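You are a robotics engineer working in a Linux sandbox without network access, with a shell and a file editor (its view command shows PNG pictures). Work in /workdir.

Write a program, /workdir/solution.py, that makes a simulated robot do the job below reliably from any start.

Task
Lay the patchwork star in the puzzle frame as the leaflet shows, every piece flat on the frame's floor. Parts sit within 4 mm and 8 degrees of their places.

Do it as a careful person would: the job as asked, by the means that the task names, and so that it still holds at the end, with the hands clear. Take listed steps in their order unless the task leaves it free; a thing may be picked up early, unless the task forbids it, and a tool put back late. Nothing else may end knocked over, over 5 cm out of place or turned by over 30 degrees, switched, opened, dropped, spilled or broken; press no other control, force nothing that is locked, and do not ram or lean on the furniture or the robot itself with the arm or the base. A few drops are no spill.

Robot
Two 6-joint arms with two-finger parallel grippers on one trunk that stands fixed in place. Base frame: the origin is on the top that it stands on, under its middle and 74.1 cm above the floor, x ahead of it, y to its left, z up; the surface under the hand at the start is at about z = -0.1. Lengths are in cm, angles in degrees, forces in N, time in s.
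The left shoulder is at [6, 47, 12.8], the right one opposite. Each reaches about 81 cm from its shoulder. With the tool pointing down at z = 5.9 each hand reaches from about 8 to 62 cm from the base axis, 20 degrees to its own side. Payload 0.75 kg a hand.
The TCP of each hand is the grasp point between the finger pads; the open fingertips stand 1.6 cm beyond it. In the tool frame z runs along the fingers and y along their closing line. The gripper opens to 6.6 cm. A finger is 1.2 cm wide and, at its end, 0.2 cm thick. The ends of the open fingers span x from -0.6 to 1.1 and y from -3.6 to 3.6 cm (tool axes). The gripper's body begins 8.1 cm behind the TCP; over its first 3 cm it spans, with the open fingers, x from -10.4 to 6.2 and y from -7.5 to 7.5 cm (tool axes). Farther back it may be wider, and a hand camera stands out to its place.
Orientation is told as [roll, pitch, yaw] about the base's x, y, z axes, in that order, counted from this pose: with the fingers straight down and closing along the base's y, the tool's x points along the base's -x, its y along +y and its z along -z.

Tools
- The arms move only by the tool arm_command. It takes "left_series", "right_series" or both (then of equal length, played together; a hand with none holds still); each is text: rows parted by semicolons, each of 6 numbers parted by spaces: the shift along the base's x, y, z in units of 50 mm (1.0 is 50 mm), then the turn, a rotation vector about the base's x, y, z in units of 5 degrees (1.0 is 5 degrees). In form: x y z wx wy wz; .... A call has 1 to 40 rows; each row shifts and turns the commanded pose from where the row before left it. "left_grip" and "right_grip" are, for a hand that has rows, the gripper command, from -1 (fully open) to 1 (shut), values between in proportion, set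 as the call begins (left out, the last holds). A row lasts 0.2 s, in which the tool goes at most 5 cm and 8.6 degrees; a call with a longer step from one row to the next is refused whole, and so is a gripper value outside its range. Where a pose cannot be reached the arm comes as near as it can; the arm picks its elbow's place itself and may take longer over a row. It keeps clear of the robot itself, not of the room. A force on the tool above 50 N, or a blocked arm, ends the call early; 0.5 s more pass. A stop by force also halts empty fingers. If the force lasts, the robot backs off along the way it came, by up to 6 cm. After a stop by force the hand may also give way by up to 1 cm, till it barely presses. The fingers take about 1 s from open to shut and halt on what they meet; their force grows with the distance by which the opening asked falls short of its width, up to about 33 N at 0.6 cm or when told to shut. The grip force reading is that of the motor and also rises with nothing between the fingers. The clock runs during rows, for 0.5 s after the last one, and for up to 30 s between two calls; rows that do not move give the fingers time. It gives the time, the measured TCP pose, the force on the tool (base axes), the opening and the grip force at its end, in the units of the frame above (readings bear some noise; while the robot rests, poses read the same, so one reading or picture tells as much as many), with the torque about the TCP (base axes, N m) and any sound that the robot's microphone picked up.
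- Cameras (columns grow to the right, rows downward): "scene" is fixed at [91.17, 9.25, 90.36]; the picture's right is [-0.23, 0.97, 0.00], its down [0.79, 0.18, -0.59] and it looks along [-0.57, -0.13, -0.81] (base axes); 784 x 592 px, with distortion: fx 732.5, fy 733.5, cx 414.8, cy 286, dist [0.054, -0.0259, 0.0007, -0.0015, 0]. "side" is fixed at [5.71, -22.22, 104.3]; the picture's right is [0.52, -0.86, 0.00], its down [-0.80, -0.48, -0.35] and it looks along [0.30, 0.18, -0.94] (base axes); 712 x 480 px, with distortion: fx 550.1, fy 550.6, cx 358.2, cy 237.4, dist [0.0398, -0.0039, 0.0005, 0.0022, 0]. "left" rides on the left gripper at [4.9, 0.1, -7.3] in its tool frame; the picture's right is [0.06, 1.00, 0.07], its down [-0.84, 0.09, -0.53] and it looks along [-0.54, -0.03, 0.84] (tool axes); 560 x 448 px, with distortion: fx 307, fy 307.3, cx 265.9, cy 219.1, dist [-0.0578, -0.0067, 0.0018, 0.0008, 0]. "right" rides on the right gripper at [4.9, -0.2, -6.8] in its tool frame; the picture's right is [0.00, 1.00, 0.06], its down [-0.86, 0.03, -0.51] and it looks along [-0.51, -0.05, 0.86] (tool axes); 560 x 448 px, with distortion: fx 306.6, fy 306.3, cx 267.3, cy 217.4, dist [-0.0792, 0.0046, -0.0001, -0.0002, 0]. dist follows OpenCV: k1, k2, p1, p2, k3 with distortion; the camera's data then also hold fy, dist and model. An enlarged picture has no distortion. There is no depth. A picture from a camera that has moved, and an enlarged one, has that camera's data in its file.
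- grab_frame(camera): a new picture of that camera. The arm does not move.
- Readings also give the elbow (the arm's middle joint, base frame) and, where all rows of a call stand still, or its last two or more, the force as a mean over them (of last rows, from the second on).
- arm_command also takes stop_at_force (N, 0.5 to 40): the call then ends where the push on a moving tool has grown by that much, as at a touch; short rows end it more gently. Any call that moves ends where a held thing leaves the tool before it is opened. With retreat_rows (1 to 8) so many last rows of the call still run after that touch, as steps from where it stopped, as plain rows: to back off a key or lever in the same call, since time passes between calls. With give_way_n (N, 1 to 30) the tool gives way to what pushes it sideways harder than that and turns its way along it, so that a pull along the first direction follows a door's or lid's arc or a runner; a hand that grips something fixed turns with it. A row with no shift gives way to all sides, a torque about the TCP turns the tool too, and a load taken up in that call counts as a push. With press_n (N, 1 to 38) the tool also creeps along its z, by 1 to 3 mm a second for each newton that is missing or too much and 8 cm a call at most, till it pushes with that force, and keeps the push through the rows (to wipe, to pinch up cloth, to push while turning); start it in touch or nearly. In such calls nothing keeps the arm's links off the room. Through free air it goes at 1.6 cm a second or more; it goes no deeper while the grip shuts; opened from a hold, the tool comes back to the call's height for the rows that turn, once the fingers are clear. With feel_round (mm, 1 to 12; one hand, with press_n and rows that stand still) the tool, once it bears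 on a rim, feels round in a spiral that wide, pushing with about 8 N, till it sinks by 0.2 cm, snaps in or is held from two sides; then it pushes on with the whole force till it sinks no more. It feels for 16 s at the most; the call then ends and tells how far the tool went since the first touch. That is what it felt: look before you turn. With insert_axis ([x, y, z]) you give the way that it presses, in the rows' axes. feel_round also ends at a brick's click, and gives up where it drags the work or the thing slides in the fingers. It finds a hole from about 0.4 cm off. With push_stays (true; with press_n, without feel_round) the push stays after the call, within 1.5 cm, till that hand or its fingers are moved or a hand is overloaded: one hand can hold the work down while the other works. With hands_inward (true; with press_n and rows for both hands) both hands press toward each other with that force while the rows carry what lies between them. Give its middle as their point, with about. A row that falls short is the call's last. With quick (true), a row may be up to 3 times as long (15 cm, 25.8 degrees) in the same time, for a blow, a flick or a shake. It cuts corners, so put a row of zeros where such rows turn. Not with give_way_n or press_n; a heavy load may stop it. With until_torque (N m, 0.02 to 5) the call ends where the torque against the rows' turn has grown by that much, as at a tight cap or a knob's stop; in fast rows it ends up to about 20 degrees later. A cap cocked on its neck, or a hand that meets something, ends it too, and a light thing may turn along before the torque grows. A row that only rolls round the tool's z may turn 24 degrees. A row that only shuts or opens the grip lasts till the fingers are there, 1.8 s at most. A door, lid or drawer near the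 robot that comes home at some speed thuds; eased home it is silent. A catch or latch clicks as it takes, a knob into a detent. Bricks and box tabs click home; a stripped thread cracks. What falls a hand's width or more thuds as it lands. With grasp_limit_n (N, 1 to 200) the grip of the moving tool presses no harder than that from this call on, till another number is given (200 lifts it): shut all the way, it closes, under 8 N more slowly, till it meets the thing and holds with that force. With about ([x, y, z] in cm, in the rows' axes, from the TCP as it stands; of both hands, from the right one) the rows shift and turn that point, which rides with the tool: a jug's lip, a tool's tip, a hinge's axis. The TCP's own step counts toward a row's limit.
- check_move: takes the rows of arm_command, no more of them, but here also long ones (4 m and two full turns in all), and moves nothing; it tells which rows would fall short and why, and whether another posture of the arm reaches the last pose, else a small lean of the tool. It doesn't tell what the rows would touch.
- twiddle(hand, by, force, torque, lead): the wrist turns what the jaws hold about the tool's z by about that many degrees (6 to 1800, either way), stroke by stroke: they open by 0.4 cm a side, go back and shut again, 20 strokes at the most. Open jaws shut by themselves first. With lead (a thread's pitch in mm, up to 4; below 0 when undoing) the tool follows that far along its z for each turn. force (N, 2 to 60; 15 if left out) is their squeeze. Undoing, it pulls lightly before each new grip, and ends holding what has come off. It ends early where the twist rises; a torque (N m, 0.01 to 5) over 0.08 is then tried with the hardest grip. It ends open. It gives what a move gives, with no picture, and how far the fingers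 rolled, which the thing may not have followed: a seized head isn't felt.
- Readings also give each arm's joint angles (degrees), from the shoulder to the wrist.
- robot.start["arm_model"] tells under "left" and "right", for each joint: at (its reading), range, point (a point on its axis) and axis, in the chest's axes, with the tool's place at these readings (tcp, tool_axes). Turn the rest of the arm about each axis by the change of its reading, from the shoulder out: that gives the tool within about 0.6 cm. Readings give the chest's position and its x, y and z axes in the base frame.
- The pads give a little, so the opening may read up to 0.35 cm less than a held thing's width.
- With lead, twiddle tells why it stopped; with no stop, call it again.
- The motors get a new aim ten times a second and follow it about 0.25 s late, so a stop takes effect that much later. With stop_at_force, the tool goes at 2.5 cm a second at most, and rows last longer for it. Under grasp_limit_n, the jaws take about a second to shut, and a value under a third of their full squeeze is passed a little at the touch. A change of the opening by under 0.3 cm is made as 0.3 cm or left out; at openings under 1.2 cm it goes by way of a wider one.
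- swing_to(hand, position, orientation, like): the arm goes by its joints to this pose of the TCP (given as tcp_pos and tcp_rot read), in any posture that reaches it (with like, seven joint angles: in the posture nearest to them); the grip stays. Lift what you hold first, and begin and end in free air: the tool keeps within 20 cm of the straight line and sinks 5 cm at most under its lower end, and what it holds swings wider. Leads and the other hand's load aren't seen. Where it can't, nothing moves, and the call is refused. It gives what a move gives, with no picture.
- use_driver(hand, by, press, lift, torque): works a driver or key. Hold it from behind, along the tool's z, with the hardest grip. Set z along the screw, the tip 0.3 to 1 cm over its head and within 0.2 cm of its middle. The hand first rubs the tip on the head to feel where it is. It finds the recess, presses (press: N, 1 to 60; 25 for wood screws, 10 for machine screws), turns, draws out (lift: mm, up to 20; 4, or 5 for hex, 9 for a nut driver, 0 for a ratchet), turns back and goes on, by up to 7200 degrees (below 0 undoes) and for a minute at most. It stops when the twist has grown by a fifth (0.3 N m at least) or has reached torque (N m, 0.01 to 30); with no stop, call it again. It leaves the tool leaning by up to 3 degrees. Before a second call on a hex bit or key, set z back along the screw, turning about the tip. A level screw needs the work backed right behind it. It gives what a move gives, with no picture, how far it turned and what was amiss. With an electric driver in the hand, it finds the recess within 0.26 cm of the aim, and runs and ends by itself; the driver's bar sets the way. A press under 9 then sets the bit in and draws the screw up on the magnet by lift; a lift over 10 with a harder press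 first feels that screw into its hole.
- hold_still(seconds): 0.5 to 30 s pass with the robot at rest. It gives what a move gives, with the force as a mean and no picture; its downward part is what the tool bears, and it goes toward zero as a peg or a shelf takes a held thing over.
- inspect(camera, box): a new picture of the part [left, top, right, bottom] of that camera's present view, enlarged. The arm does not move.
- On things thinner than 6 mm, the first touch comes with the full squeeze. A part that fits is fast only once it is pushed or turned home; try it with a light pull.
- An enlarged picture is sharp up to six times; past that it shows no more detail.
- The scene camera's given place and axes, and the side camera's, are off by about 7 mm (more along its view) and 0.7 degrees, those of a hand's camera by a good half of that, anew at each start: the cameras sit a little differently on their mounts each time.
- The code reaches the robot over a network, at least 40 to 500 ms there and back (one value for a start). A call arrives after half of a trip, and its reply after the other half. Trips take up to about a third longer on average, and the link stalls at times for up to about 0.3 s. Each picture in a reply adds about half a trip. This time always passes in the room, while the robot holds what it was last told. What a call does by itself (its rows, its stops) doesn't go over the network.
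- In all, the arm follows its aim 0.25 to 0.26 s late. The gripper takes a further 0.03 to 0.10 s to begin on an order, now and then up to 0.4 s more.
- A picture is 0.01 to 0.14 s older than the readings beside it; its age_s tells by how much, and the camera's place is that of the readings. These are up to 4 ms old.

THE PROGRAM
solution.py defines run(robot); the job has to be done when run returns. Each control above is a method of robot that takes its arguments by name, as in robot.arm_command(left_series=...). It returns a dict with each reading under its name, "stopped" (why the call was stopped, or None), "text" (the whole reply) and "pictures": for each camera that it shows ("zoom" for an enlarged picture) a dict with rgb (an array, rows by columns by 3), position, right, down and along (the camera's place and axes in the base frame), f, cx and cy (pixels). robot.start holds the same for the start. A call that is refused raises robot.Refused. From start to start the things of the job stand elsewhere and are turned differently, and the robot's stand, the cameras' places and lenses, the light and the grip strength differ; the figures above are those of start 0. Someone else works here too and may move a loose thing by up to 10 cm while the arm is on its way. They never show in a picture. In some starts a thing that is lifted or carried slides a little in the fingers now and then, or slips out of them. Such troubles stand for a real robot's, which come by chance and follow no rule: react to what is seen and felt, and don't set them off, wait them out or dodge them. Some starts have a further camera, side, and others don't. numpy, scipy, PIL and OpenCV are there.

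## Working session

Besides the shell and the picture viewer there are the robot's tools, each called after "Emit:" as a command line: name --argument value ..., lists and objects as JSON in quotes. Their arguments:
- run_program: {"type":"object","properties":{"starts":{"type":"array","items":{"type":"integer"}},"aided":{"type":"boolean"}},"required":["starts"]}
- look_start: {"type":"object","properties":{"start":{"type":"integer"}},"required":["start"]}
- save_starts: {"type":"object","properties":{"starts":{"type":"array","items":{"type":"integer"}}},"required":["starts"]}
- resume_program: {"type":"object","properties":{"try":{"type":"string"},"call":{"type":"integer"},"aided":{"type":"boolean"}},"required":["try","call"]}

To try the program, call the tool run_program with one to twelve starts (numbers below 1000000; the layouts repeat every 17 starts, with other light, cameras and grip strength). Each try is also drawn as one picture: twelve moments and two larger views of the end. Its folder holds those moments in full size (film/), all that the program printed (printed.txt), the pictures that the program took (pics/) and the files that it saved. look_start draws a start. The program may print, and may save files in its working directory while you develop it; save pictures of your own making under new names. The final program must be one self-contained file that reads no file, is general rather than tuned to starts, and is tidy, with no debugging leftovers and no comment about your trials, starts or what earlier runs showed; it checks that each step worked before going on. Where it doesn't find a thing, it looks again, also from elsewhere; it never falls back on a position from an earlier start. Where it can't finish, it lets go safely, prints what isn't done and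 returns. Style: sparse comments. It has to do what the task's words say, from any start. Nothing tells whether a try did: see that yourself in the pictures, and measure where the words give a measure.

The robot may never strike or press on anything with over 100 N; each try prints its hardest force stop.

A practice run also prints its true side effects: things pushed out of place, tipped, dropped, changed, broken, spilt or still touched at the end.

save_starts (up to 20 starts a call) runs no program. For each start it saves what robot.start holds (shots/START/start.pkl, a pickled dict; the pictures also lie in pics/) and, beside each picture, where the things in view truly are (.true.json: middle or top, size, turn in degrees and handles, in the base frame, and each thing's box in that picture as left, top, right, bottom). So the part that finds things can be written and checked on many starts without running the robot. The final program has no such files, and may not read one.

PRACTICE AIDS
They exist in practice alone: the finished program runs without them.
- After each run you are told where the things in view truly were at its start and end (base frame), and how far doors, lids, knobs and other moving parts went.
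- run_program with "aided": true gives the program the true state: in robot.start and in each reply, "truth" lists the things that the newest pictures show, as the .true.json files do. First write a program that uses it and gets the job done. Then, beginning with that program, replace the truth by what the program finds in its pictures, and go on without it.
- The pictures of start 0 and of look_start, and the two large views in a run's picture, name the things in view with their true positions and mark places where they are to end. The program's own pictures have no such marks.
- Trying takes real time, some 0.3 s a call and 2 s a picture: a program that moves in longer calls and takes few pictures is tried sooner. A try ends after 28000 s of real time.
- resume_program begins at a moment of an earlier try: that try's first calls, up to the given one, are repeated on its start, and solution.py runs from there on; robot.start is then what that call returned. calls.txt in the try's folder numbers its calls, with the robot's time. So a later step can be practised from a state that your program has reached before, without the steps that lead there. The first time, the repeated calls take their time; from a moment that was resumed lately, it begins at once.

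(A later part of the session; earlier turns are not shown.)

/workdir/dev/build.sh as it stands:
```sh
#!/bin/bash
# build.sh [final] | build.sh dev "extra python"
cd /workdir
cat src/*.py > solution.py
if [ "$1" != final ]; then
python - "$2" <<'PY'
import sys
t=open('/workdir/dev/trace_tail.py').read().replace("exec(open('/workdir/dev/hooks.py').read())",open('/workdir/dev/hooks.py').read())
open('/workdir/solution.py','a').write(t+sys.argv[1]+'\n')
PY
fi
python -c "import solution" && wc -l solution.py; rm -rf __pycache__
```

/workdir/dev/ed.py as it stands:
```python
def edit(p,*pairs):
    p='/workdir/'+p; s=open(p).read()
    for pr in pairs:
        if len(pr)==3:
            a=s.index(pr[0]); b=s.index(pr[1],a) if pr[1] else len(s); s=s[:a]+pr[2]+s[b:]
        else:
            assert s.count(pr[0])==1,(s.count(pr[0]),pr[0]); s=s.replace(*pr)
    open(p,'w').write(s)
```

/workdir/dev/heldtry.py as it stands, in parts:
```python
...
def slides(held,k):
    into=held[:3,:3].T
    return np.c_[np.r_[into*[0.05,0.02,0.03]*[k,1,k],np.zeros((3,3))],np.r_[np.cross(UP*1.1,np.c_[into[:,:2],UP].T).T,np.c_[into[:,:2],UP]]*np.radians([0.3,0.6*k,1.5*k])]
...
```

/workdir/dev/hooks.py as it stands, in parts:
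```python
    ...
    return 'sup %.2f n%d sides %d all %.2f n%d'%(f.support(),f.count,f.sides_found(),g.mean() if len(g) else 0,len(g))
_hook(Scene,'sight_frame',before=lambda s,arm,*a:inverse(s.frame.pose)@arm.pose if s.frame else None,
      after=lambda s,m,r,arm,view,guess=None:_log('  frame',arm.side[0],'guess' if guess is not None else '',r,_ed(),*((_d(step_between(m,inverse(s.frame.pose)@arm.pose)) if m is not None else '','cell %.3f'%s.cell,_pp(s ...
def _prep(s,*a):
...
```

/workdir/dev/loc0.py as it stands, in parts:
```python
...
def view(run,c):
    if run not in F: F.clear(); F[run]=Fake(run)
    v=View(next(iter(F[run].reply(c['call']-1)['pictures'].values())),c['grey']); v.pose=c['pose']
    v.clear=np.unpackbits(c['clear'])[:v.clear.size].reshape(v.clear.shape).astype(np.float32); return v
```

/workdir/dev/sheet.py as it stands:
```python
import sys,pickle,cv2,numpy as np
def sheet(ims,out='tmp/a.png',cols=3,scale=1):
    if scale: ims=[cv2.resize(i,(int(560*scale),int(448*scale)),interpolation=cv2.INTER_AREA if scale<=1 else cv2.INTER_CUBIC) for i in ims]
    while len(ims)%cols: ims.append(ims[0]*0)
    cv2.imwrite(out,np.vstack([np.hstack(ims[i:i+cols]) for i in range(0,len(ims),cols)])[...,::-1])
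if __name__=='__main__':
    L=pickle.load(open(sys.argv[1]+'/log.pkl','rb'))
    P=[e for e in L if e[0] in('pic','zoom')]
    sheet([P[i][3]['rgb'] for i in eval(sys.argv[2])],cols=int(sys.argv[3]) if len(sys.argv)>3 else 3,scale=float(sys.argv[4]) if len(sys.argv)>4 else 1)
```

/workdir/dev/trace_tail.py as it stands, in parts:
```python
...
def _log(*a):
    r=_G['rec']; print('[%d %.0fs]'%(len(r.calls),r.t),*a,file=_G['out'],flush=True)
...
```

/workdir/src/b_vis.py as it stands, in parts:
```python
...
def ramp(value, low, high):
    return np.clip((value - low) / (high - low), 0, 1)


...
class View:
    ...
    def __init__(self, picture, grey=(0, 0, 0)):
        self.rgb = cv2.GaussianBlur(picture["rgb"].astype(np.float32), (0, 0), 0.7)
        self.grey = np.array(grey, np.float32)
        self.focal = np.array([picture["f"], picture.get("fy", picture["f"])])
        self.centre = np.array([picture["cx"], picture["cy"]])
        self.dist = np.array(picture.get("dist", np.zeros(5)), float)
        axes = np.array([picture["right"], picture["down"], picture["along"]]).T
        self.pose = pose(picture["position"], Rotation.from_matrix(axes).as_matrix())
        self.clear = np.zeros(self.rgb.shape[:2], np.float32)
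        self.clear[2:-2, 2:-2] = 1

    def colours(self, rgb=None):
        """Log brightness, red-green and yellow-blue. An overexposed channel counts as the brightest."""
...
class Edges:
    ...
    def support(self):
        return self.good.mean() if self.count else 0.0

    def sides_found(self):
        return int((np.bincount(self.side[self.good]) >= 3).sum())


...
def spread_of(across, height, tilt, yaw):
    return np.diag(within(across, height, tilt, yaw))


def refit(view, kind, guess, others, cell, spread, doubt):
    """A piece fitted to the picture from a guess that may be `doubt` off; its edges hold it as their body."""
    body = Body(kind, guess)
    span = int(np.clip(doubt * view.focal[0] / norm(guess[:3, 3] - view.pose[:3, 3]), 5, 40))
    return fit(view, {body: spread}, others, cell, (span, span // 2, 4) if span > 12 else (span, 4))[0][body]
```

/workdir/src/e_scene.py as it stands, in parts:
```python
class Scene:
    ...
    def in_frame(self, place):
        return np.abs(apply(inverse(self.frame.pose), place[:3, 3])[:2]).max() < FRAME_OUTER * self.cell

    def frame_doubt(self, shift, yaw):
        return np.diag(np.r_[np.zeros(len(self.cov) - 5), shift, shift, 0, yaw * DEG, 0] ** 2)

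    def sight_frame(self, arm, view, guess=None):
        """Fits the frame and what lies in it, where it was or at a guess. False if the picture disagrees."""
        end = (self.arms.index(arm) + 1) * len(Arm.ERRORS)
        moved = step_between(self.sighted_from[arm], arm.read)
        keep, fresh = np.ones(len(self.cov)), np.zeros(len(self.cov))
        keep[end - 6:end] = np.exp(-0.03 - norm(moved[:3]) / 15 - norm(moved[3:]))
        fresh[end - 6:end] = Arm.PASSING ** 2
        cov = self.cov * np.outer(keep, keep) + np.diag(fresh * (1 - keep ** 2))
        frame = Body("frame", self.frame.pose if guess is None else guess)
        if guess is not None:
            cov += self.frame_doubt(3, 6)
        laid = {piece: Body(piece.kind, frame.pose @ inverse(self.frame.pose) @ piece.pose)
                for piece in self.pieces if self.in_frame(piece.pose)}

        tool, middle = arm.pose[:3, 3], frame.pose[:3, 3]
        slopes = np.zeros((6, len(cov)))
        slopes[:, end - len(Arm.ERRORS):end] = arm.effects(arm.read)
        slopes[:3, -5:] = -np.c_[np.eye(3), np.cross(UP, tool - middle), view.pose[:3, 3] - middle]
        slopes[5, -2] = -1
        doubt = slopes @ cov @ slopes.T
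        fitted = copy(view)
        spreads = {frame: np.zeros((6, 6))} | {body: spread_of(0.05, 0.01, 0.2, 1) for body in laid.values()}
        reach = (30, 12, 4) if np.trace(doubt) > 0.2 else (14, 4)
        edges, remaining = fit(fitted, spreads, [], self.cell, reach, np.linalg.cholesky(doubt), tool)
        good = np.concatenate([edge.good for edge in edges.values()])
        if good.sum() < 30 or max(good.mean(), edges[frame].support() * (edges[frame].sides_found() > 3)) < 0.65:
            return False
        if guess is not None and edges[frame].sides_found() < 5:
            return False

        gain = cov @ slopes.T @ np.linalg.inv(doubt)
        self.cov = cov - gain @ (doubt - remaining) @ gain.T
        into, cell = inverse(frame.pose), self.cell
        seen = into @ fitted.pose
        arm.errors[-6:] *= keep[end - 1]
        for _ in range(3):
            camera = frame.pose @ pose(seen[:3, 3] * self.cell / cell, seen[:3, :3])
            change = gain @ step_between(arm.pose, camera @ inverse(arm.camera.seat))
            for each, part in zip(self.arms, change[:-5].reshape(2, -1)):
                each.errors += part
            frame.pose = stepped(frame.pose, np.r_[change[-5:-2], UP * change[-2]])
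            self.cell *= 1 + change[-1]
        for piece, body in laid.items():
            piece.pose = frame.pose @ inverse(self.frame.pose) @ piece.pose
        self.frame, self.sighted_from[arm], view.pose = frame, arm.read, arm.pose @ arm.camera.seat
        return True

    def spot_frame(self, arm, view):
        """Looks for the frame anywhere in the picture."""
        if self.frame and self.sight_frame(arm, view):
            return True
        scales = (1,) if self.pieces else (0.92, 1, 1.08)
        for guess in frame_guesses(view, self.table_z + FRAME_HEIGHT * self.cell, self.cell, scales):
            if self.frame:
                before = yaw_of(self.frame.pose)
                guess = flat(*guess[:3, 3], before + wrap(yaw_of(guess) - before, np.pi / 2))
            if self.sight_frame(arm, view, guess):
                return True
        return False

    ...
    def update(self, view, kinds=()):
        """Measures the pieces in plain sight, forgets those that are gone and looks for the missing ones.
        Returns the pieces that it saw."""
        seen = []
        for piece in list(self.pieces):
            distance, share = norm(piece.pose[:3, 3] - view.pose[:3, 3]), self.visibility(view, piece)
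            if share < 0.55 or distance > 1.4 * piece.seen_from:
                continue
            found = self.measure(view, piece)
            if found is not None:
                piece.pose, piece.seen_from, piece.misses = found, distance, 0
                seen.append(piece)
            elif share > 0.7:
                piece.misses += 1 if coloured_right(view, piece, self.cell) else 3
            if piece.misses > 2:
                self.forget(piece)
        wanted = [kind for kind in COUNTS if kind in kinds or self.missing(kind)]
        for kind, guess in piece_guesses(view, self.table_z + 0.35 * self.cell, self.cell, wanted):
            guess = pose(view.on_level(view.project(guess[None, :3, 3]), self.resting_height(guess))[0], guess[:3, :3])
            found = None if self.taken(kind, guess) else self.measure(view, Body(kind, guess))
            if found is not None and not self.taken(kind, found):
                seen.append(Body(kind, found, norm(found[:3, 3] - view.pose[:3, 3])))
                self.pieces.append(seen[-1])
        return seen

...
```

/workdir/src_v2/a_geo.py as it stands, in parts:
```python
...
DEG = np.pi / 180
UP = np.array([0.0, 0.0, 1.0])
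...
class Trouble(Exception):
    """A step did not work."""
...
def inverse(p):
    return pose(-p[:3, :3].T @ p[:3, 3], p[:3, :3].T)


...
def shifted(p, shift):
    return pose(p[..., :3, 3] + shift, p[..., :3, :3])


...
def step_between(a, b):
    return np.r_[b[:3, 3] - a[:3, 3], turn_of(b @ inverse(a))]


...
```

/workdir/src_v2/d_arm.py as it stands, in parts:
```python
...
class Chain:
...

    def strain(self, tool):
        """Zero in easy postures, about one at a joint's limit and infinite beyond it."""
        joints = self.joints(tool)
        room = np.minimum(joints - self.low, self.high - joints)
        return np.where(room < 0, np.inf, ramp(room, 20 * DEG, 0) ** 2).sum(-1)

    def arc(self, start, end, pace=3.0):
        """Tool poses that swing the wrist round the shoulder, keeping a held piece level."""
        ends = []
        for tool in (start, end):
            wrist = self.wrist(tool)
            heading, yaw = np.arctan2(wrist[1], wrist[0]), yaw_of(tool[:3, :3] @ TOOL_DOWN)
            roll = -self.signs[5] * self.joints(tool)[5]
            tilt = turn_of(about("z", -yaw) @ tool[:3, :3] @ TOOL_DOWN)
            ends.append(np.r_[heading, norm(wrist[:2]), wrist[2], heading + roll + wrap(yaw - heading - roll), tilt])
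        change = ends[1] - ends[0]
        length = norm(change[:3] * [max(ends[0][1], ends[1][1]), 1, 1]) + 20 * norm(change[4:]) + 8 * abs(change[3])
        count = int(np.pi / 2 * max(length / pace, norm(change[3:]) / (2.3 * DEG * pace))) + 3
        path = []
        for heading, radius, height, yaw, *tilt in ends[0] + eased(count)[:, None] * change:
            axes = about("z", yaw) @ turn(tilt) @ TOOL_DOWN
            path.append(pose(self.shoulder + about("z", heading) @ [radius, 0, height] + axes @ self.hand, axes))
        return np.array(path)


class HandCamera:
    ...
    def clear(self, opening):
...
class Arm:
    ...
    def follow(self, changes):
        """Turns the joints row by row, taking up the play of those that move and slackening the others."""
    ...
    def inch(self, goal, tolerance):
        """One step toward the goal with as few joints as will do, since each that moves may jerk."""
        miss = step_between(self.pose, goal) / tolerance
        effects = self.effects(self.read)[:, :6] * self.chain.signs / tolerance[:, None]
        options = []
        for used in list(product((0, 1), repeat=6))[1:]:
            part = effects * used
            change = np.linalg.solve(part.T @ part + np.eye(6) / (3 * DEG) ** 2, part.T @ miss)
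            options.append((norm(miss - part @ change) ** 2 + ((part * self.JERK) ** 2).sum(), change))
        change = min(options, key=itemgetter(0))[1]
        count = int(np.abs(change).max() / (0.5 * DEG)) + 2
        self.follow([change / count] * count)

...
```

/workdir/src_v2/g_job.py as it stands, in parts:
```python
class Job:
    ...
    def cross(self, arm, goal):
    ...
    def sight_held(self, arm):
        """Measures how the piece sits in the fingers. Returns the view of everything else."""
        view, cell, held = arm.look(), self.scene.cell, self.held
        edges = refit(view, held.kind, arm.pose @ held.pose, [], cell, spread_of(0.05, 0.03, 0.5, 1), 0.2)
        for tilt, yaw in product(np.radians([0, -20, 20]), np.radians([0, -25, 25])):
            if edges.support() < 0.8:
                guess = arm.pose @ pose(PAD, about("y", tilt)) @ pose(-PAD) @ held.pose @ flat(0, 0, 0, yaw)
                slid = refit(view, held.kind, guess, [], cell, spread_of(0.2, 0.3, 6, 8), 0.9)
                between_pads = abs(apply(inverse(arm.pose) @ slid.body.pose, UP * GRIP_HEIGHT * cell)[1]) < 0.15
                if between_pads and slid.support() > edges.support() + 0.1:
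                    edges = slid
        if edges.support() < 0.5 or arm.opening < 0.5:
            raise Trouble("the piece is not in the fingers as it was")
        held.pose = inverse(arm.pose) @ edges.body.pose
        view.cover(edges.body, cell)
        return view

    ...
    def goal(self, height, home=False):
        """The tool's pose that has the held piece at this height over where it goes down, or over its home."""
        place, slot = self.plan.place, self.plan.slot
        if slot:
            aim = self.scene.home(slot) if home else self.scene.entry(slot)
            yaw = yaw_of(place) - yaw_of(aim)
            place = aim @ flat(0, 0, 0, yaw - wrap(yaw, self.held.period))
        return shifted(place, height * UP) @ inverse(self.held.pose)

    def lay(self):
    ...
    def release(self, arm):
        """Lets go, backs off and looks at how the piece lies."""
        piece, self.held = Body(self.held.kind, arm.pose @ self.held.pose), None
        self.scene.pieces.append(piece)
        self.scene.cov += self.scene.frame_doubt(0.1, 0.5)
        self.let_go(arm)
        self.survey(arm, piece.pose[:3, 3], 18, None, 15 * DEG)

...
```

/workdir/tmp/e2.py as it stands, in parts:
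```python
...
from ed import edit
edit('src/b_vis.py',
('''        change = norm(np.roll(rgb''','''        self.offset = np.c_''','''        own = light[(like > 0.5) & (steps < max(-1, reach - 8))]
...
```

View /workdir/tmp/a.png

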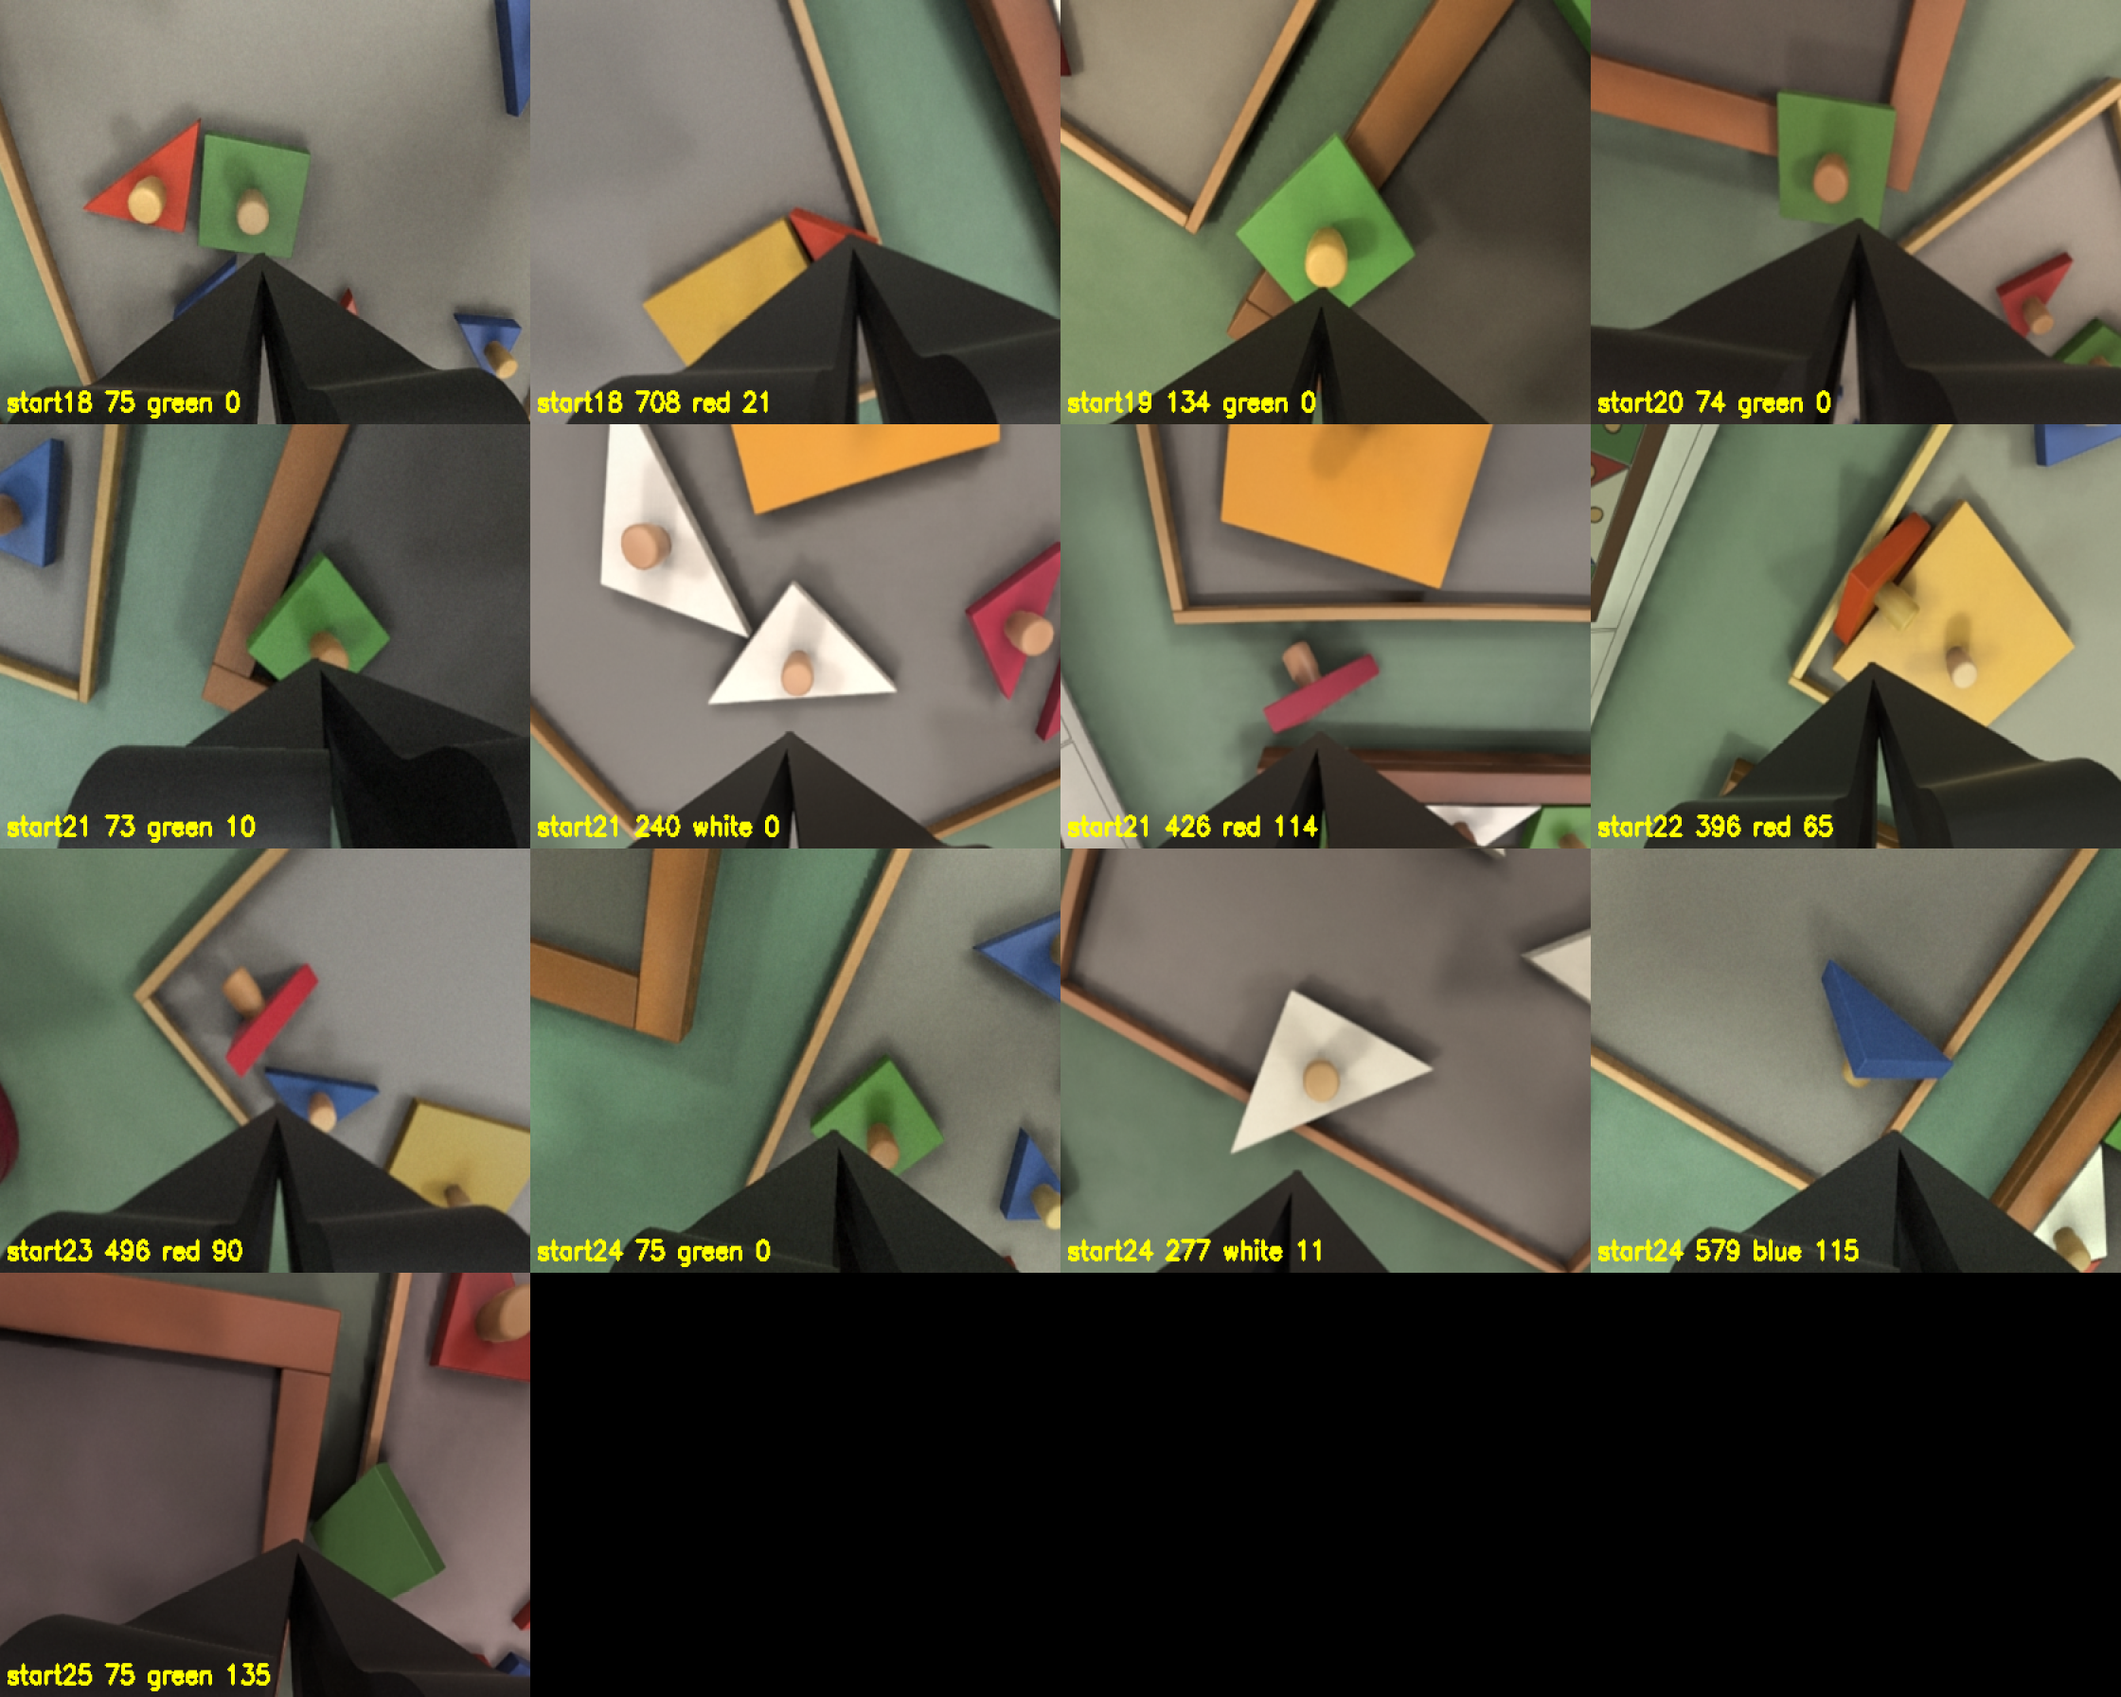

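```bash
cd /workdir && cp -r src src_v3 && cd dev && cat > /tmp/e1.py <<'EOF'
from ed import edit
edit('src/b_vis.py',
("""        self.clear[2:-2, 2:-2] = 1
""","""        self.clear[2:-2, 2:-2] = 1
        self.tied_to_frame = False
"""),
('''def refit(view''','''def slides(held, scale):
    """The spread of a piece at this pose in the tool: its knob may slide and turn between the pads."""
    shifts = held[:3, :3].T * [0.05 * scale, 0.02, 0.03 * scale]
    turns = np.vstack([held[:2, :3], UP]).T * np.radians([0.3, 0.6 * scale, 1.5 * scale])
    return np.block([[shifts, np.cross(1.1 * UP, turns.T).T], [np.zeros((3, 3)), turns]])


def refit(view'''))
edit('src/d_arm.py',
('''    def strain(self, tool):''','''    def arc(''','''    def room(self, tool):
        joints = self.joints(tool)
        return np.minimum(joints - self.low, self.high - joints)

    def strain(self, tool):
        """Zero in easy postures, about one at a joint's limit and infinite beyond it."""
        room = self.room(tool)
        return np.where(room < 0, np.inf, ramp(room, 20 * DEG, 0) ** 2).sum(-1)

'''),
("""        count = int(np.abs(change).max() / (0.5 * DEG)) + 2
        self.follow([change / count] * count)""","""        count = int(np.abs(change).max() / (0.5 * DEG)) + 2
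        self.follow([change / count] * min(count, 20))"""))
edit('src/e_scene.py',
("def sight_frame(self, arm, view, guess=None):","def sight_frame(self, arm, view, guess=None, shift=0.0):"),
("""        cov = self.cov * np.outer(keep, keep) + np.diag(fresh * (1 - keep ** 2))
""","""        cov = self.cov * np.outer(keep, keep) + np.diag(fresh * (1 - keep ** 2)) + self.frame_doubt(shift)
"""),
("""        if guess is not None:
            cov += self.frame_doubt(3, 6)
""",""),
("""    def frame_doubt(self, shift, yaw):
        return np.diag(np.r_[np.zeros(len(self.cov) - 5), shift, shift, 0, yaw * DEG, 0] ** 2)""",
"""    def frame_doubt(self, shift):
        return np.diag(np.r_[np.zeros(len(self.cov) - 5), shift, shift, 0, min(5 * shift, 6) * DEG, 0] ** 2)"""),
("""sides_found() < 5:
            return False
""","""sides_found() < 5:
            return False
        surprise = step_between(arm.pose, fitted.pose @ inverse(arm.camera.seat))
        if not shift and surprise @ np.linalg.solve(doubt, surprise) > 30:
            return self.sight_frame(arm, view, shift=0.5)
"""),
("if self.sight_frame(arm, view, guess):","if self.sight_frame(arm, view, guess, shift=3):"),
("if share < 0.55 or distance > 1.4 * piece.seen_from:","if share < 0.55 or distance > 1.4 * piece.seen_from or self.in_frame(piece.pose) and not view.tied_to_frame:"),
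("""arm.pose @ arm.camera.seat
        return True""","""arm.pose @ arm.camera.seat
        view.tied_to_frame = True
        return True"""))
edit('src/g_job.py',
("frame_doubt(0.1, 0.5)","frame_doubt(0.1)"),
("        edges = refit(view, held.kind, arm.pose @ held.pose, [], cell, spread_of(0.05","        if edges.support() < 0.5 or arm.opening",
"""        fits = {scale: refit(view, held.kind, arm.pose @ held.pose, [], cell, slides(held.pose, scale), 0.1 + 0.16 * scale)
                for scale in (1, 2.5, 5)}
        edges = fits[max(fits, key=lambda scale: fits[scale].merit - 0.03 * scale)]
"""),
("""        return shifted(place, height * UP) @ inverse(self.held.pose)
""","""        goal = shifted(place, height * UP) @ inverse(self.held.pose)
        if self.plan.arm.chain.room(goal).min() < -10 * DEG:
            raise Trouble("the place is out of reach with this grip")
        return goal
"""))
EOF
PYTHONPATH=. python /tmp/e1.py && ./build.sh dev && cat prep.py && cat takecases.py
```

```text
1630 solution.py
import sys,glob
from replay import *
from show import room_image
from sheet import sheet
ims=[]
for d in sorted(glob.glob(f'/workdir/runs/{sys.argv[1]}*')):
    run=d.split('/')[-1]; g=program(); S=g['Scene']
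    def b(s): raise End()
    g['Job'].build=b; g['Job'].withdraw=lambda s:None
    old=g['read_leaflet']
    def rl(v):
        r=old(v); im=v.rgb.astype(np.uint8).copy(); cv2.putText(im,run+' '+(r[8].kind if r else 'none'),(5,440),0,.8,(255,255,0),2)
        if 'leaf' in sys.argv: ims.append(im)
        return r
    g['read_leaflet']=rl
    replay(run,None,g)
    print(run,g['Counter'](p.kind for p in g['_G']['job'].scene.pieces)==g['COUNTS'])
    if 'room' in sys.argv: ims.append(room_image(g['_G']['job']))
if ims: sheet(ims,'../tmp/a.png',cols=4,scale=0.75)
"""collects the views that lead up to each take, and those of each search"""
import sys,glob
from replay import *
for run in sys.argv[1:]:
    g=program(run); C=[]; Q=[]; J=g['Job']; S=g['Scene']; hook=g['_hook']; st={'chain':[],'m':{}}
    oldlook=g['Arm'].look
    def look(s):
        v=oldlook(s); st['v']=v; v.call=g['fake'].i; return v
    g['Arm'].look=look
    def snap(sc,v,piece): return dict(call=getattr(v,'call',g['fake'].i),pose=v.pose,grey=v.grey,clear=np.packbits(v.clear>0.5),cell=sc.cell,others=[(b.kind,b.pose) for b in sc.around(piece)],guess=piece and piece.pose)
    hook(S,'measure',before=lambda s,v,p:st['m'].__setitem__(p,snap(s,v,p)))
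    hook(J,'sight_piece',after=lambda s,m,r,arm,p,spread:st['chain'].append(dict(snap(s.scene,st['v'],p),spread=spread)))
    hook(J,'take',before=lambda s,p:st.update(chain=[st['m'].get(p.piece)]),after=lambda s,m,r,p:C.append(dict(run=run,call=g['fake'].i,kind=p.piece.kind,chain=st['chain'],tool=p.arm.pose,held=s.held.pose)))
    hook(J,'search',before=lambda s,k:Q.append(dict(run=run,call=g['fake'].i,kind=k,place=s.scene.lost_at.get(k),views=[])))
    def upd(s,m,r,v,*a):
        if Q and len(Q[-1]['views'])<5 and g['fake'].i<Q[-1]['call']+16: Q[-1]['views'].append(dict(snap(s,v,None),truth=g['_G']['rec'].truth))
        if len(Q)>2 and Q[-1]['kind']==Q[-3]['kind'] and len(Q[-3]['views'])==5: raise End()
    hook(S,'update',after=upd)
    replay(run,None,g); pickle.dump((C,Q),open(f'/workdir/tmp/take_{run}.pkl','wb'))
```

```bash
cd /workdir/dev && time python prep.py 017 2>&1 | tail -14
```

```text
CRASH TypeError("<lambda>() got an unexpected keyword argument 'shift'")
017_start2 False
CRASH TypeError("<lambda>() got an unexpected keyword argument 'shift'")
017_start3 False
CRASH TypeError("<lambda>() got an unexpected keyword argument 'shift'")
017_start5 False
CRASH TypeError("<lambda>() got an unexpected keyword argument 'shift'")
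017_start6 False
CRASH TypeError("<lambda>() got an unexpected keyword argument 'shift'")
017_start7 False
CRASH TypeError("<lambda>() got an unexpected keyword argument 'shift'")
017_start8 False
CRASH TypeError("<lambda>() got an unexpected keyword argument 'shift'")
017_start9 False
real	0m21.255s
user	0m24.506s
sys	0m0.595s
```

```bash
cd /workdir/dev && cat > /tmp/e2.py <<'EOF'
from ed import edit
edit('dev/hooks.py',
("before=lambda s,arm,*a:inverse(s.frame.pose)","before=lambda s,arm,*a,**k:inverse(s.frame.pose)"),
("after=lambda s,m,r,arm,view,guess=None:_log('  frame',arm.side[0],'guess' if guess is not None else ''","after=lambda s,m,r,arm,view,guess=None,shift=0:_log('  frame',arm.side[0],'guess' if guess is not None else 'SURPRISE' if shift else ''"))
EOF
PYTHONPATH=. python /tmp/e2.py && ./build.sh dev && time python prep.py 017 2>&1 | tail -14
```

```text
1630 solution.py
017_start1 True
017_start10 True
017_start11 True
017_start16 True
017_start17 True
017_start2 True
017_start3 True
017_start5 True
017_start6 True
017_start7 True
017_start8 True
017_start9 True
real	3m29.147s
user	3m31.307s
sys	0m2.550s
```

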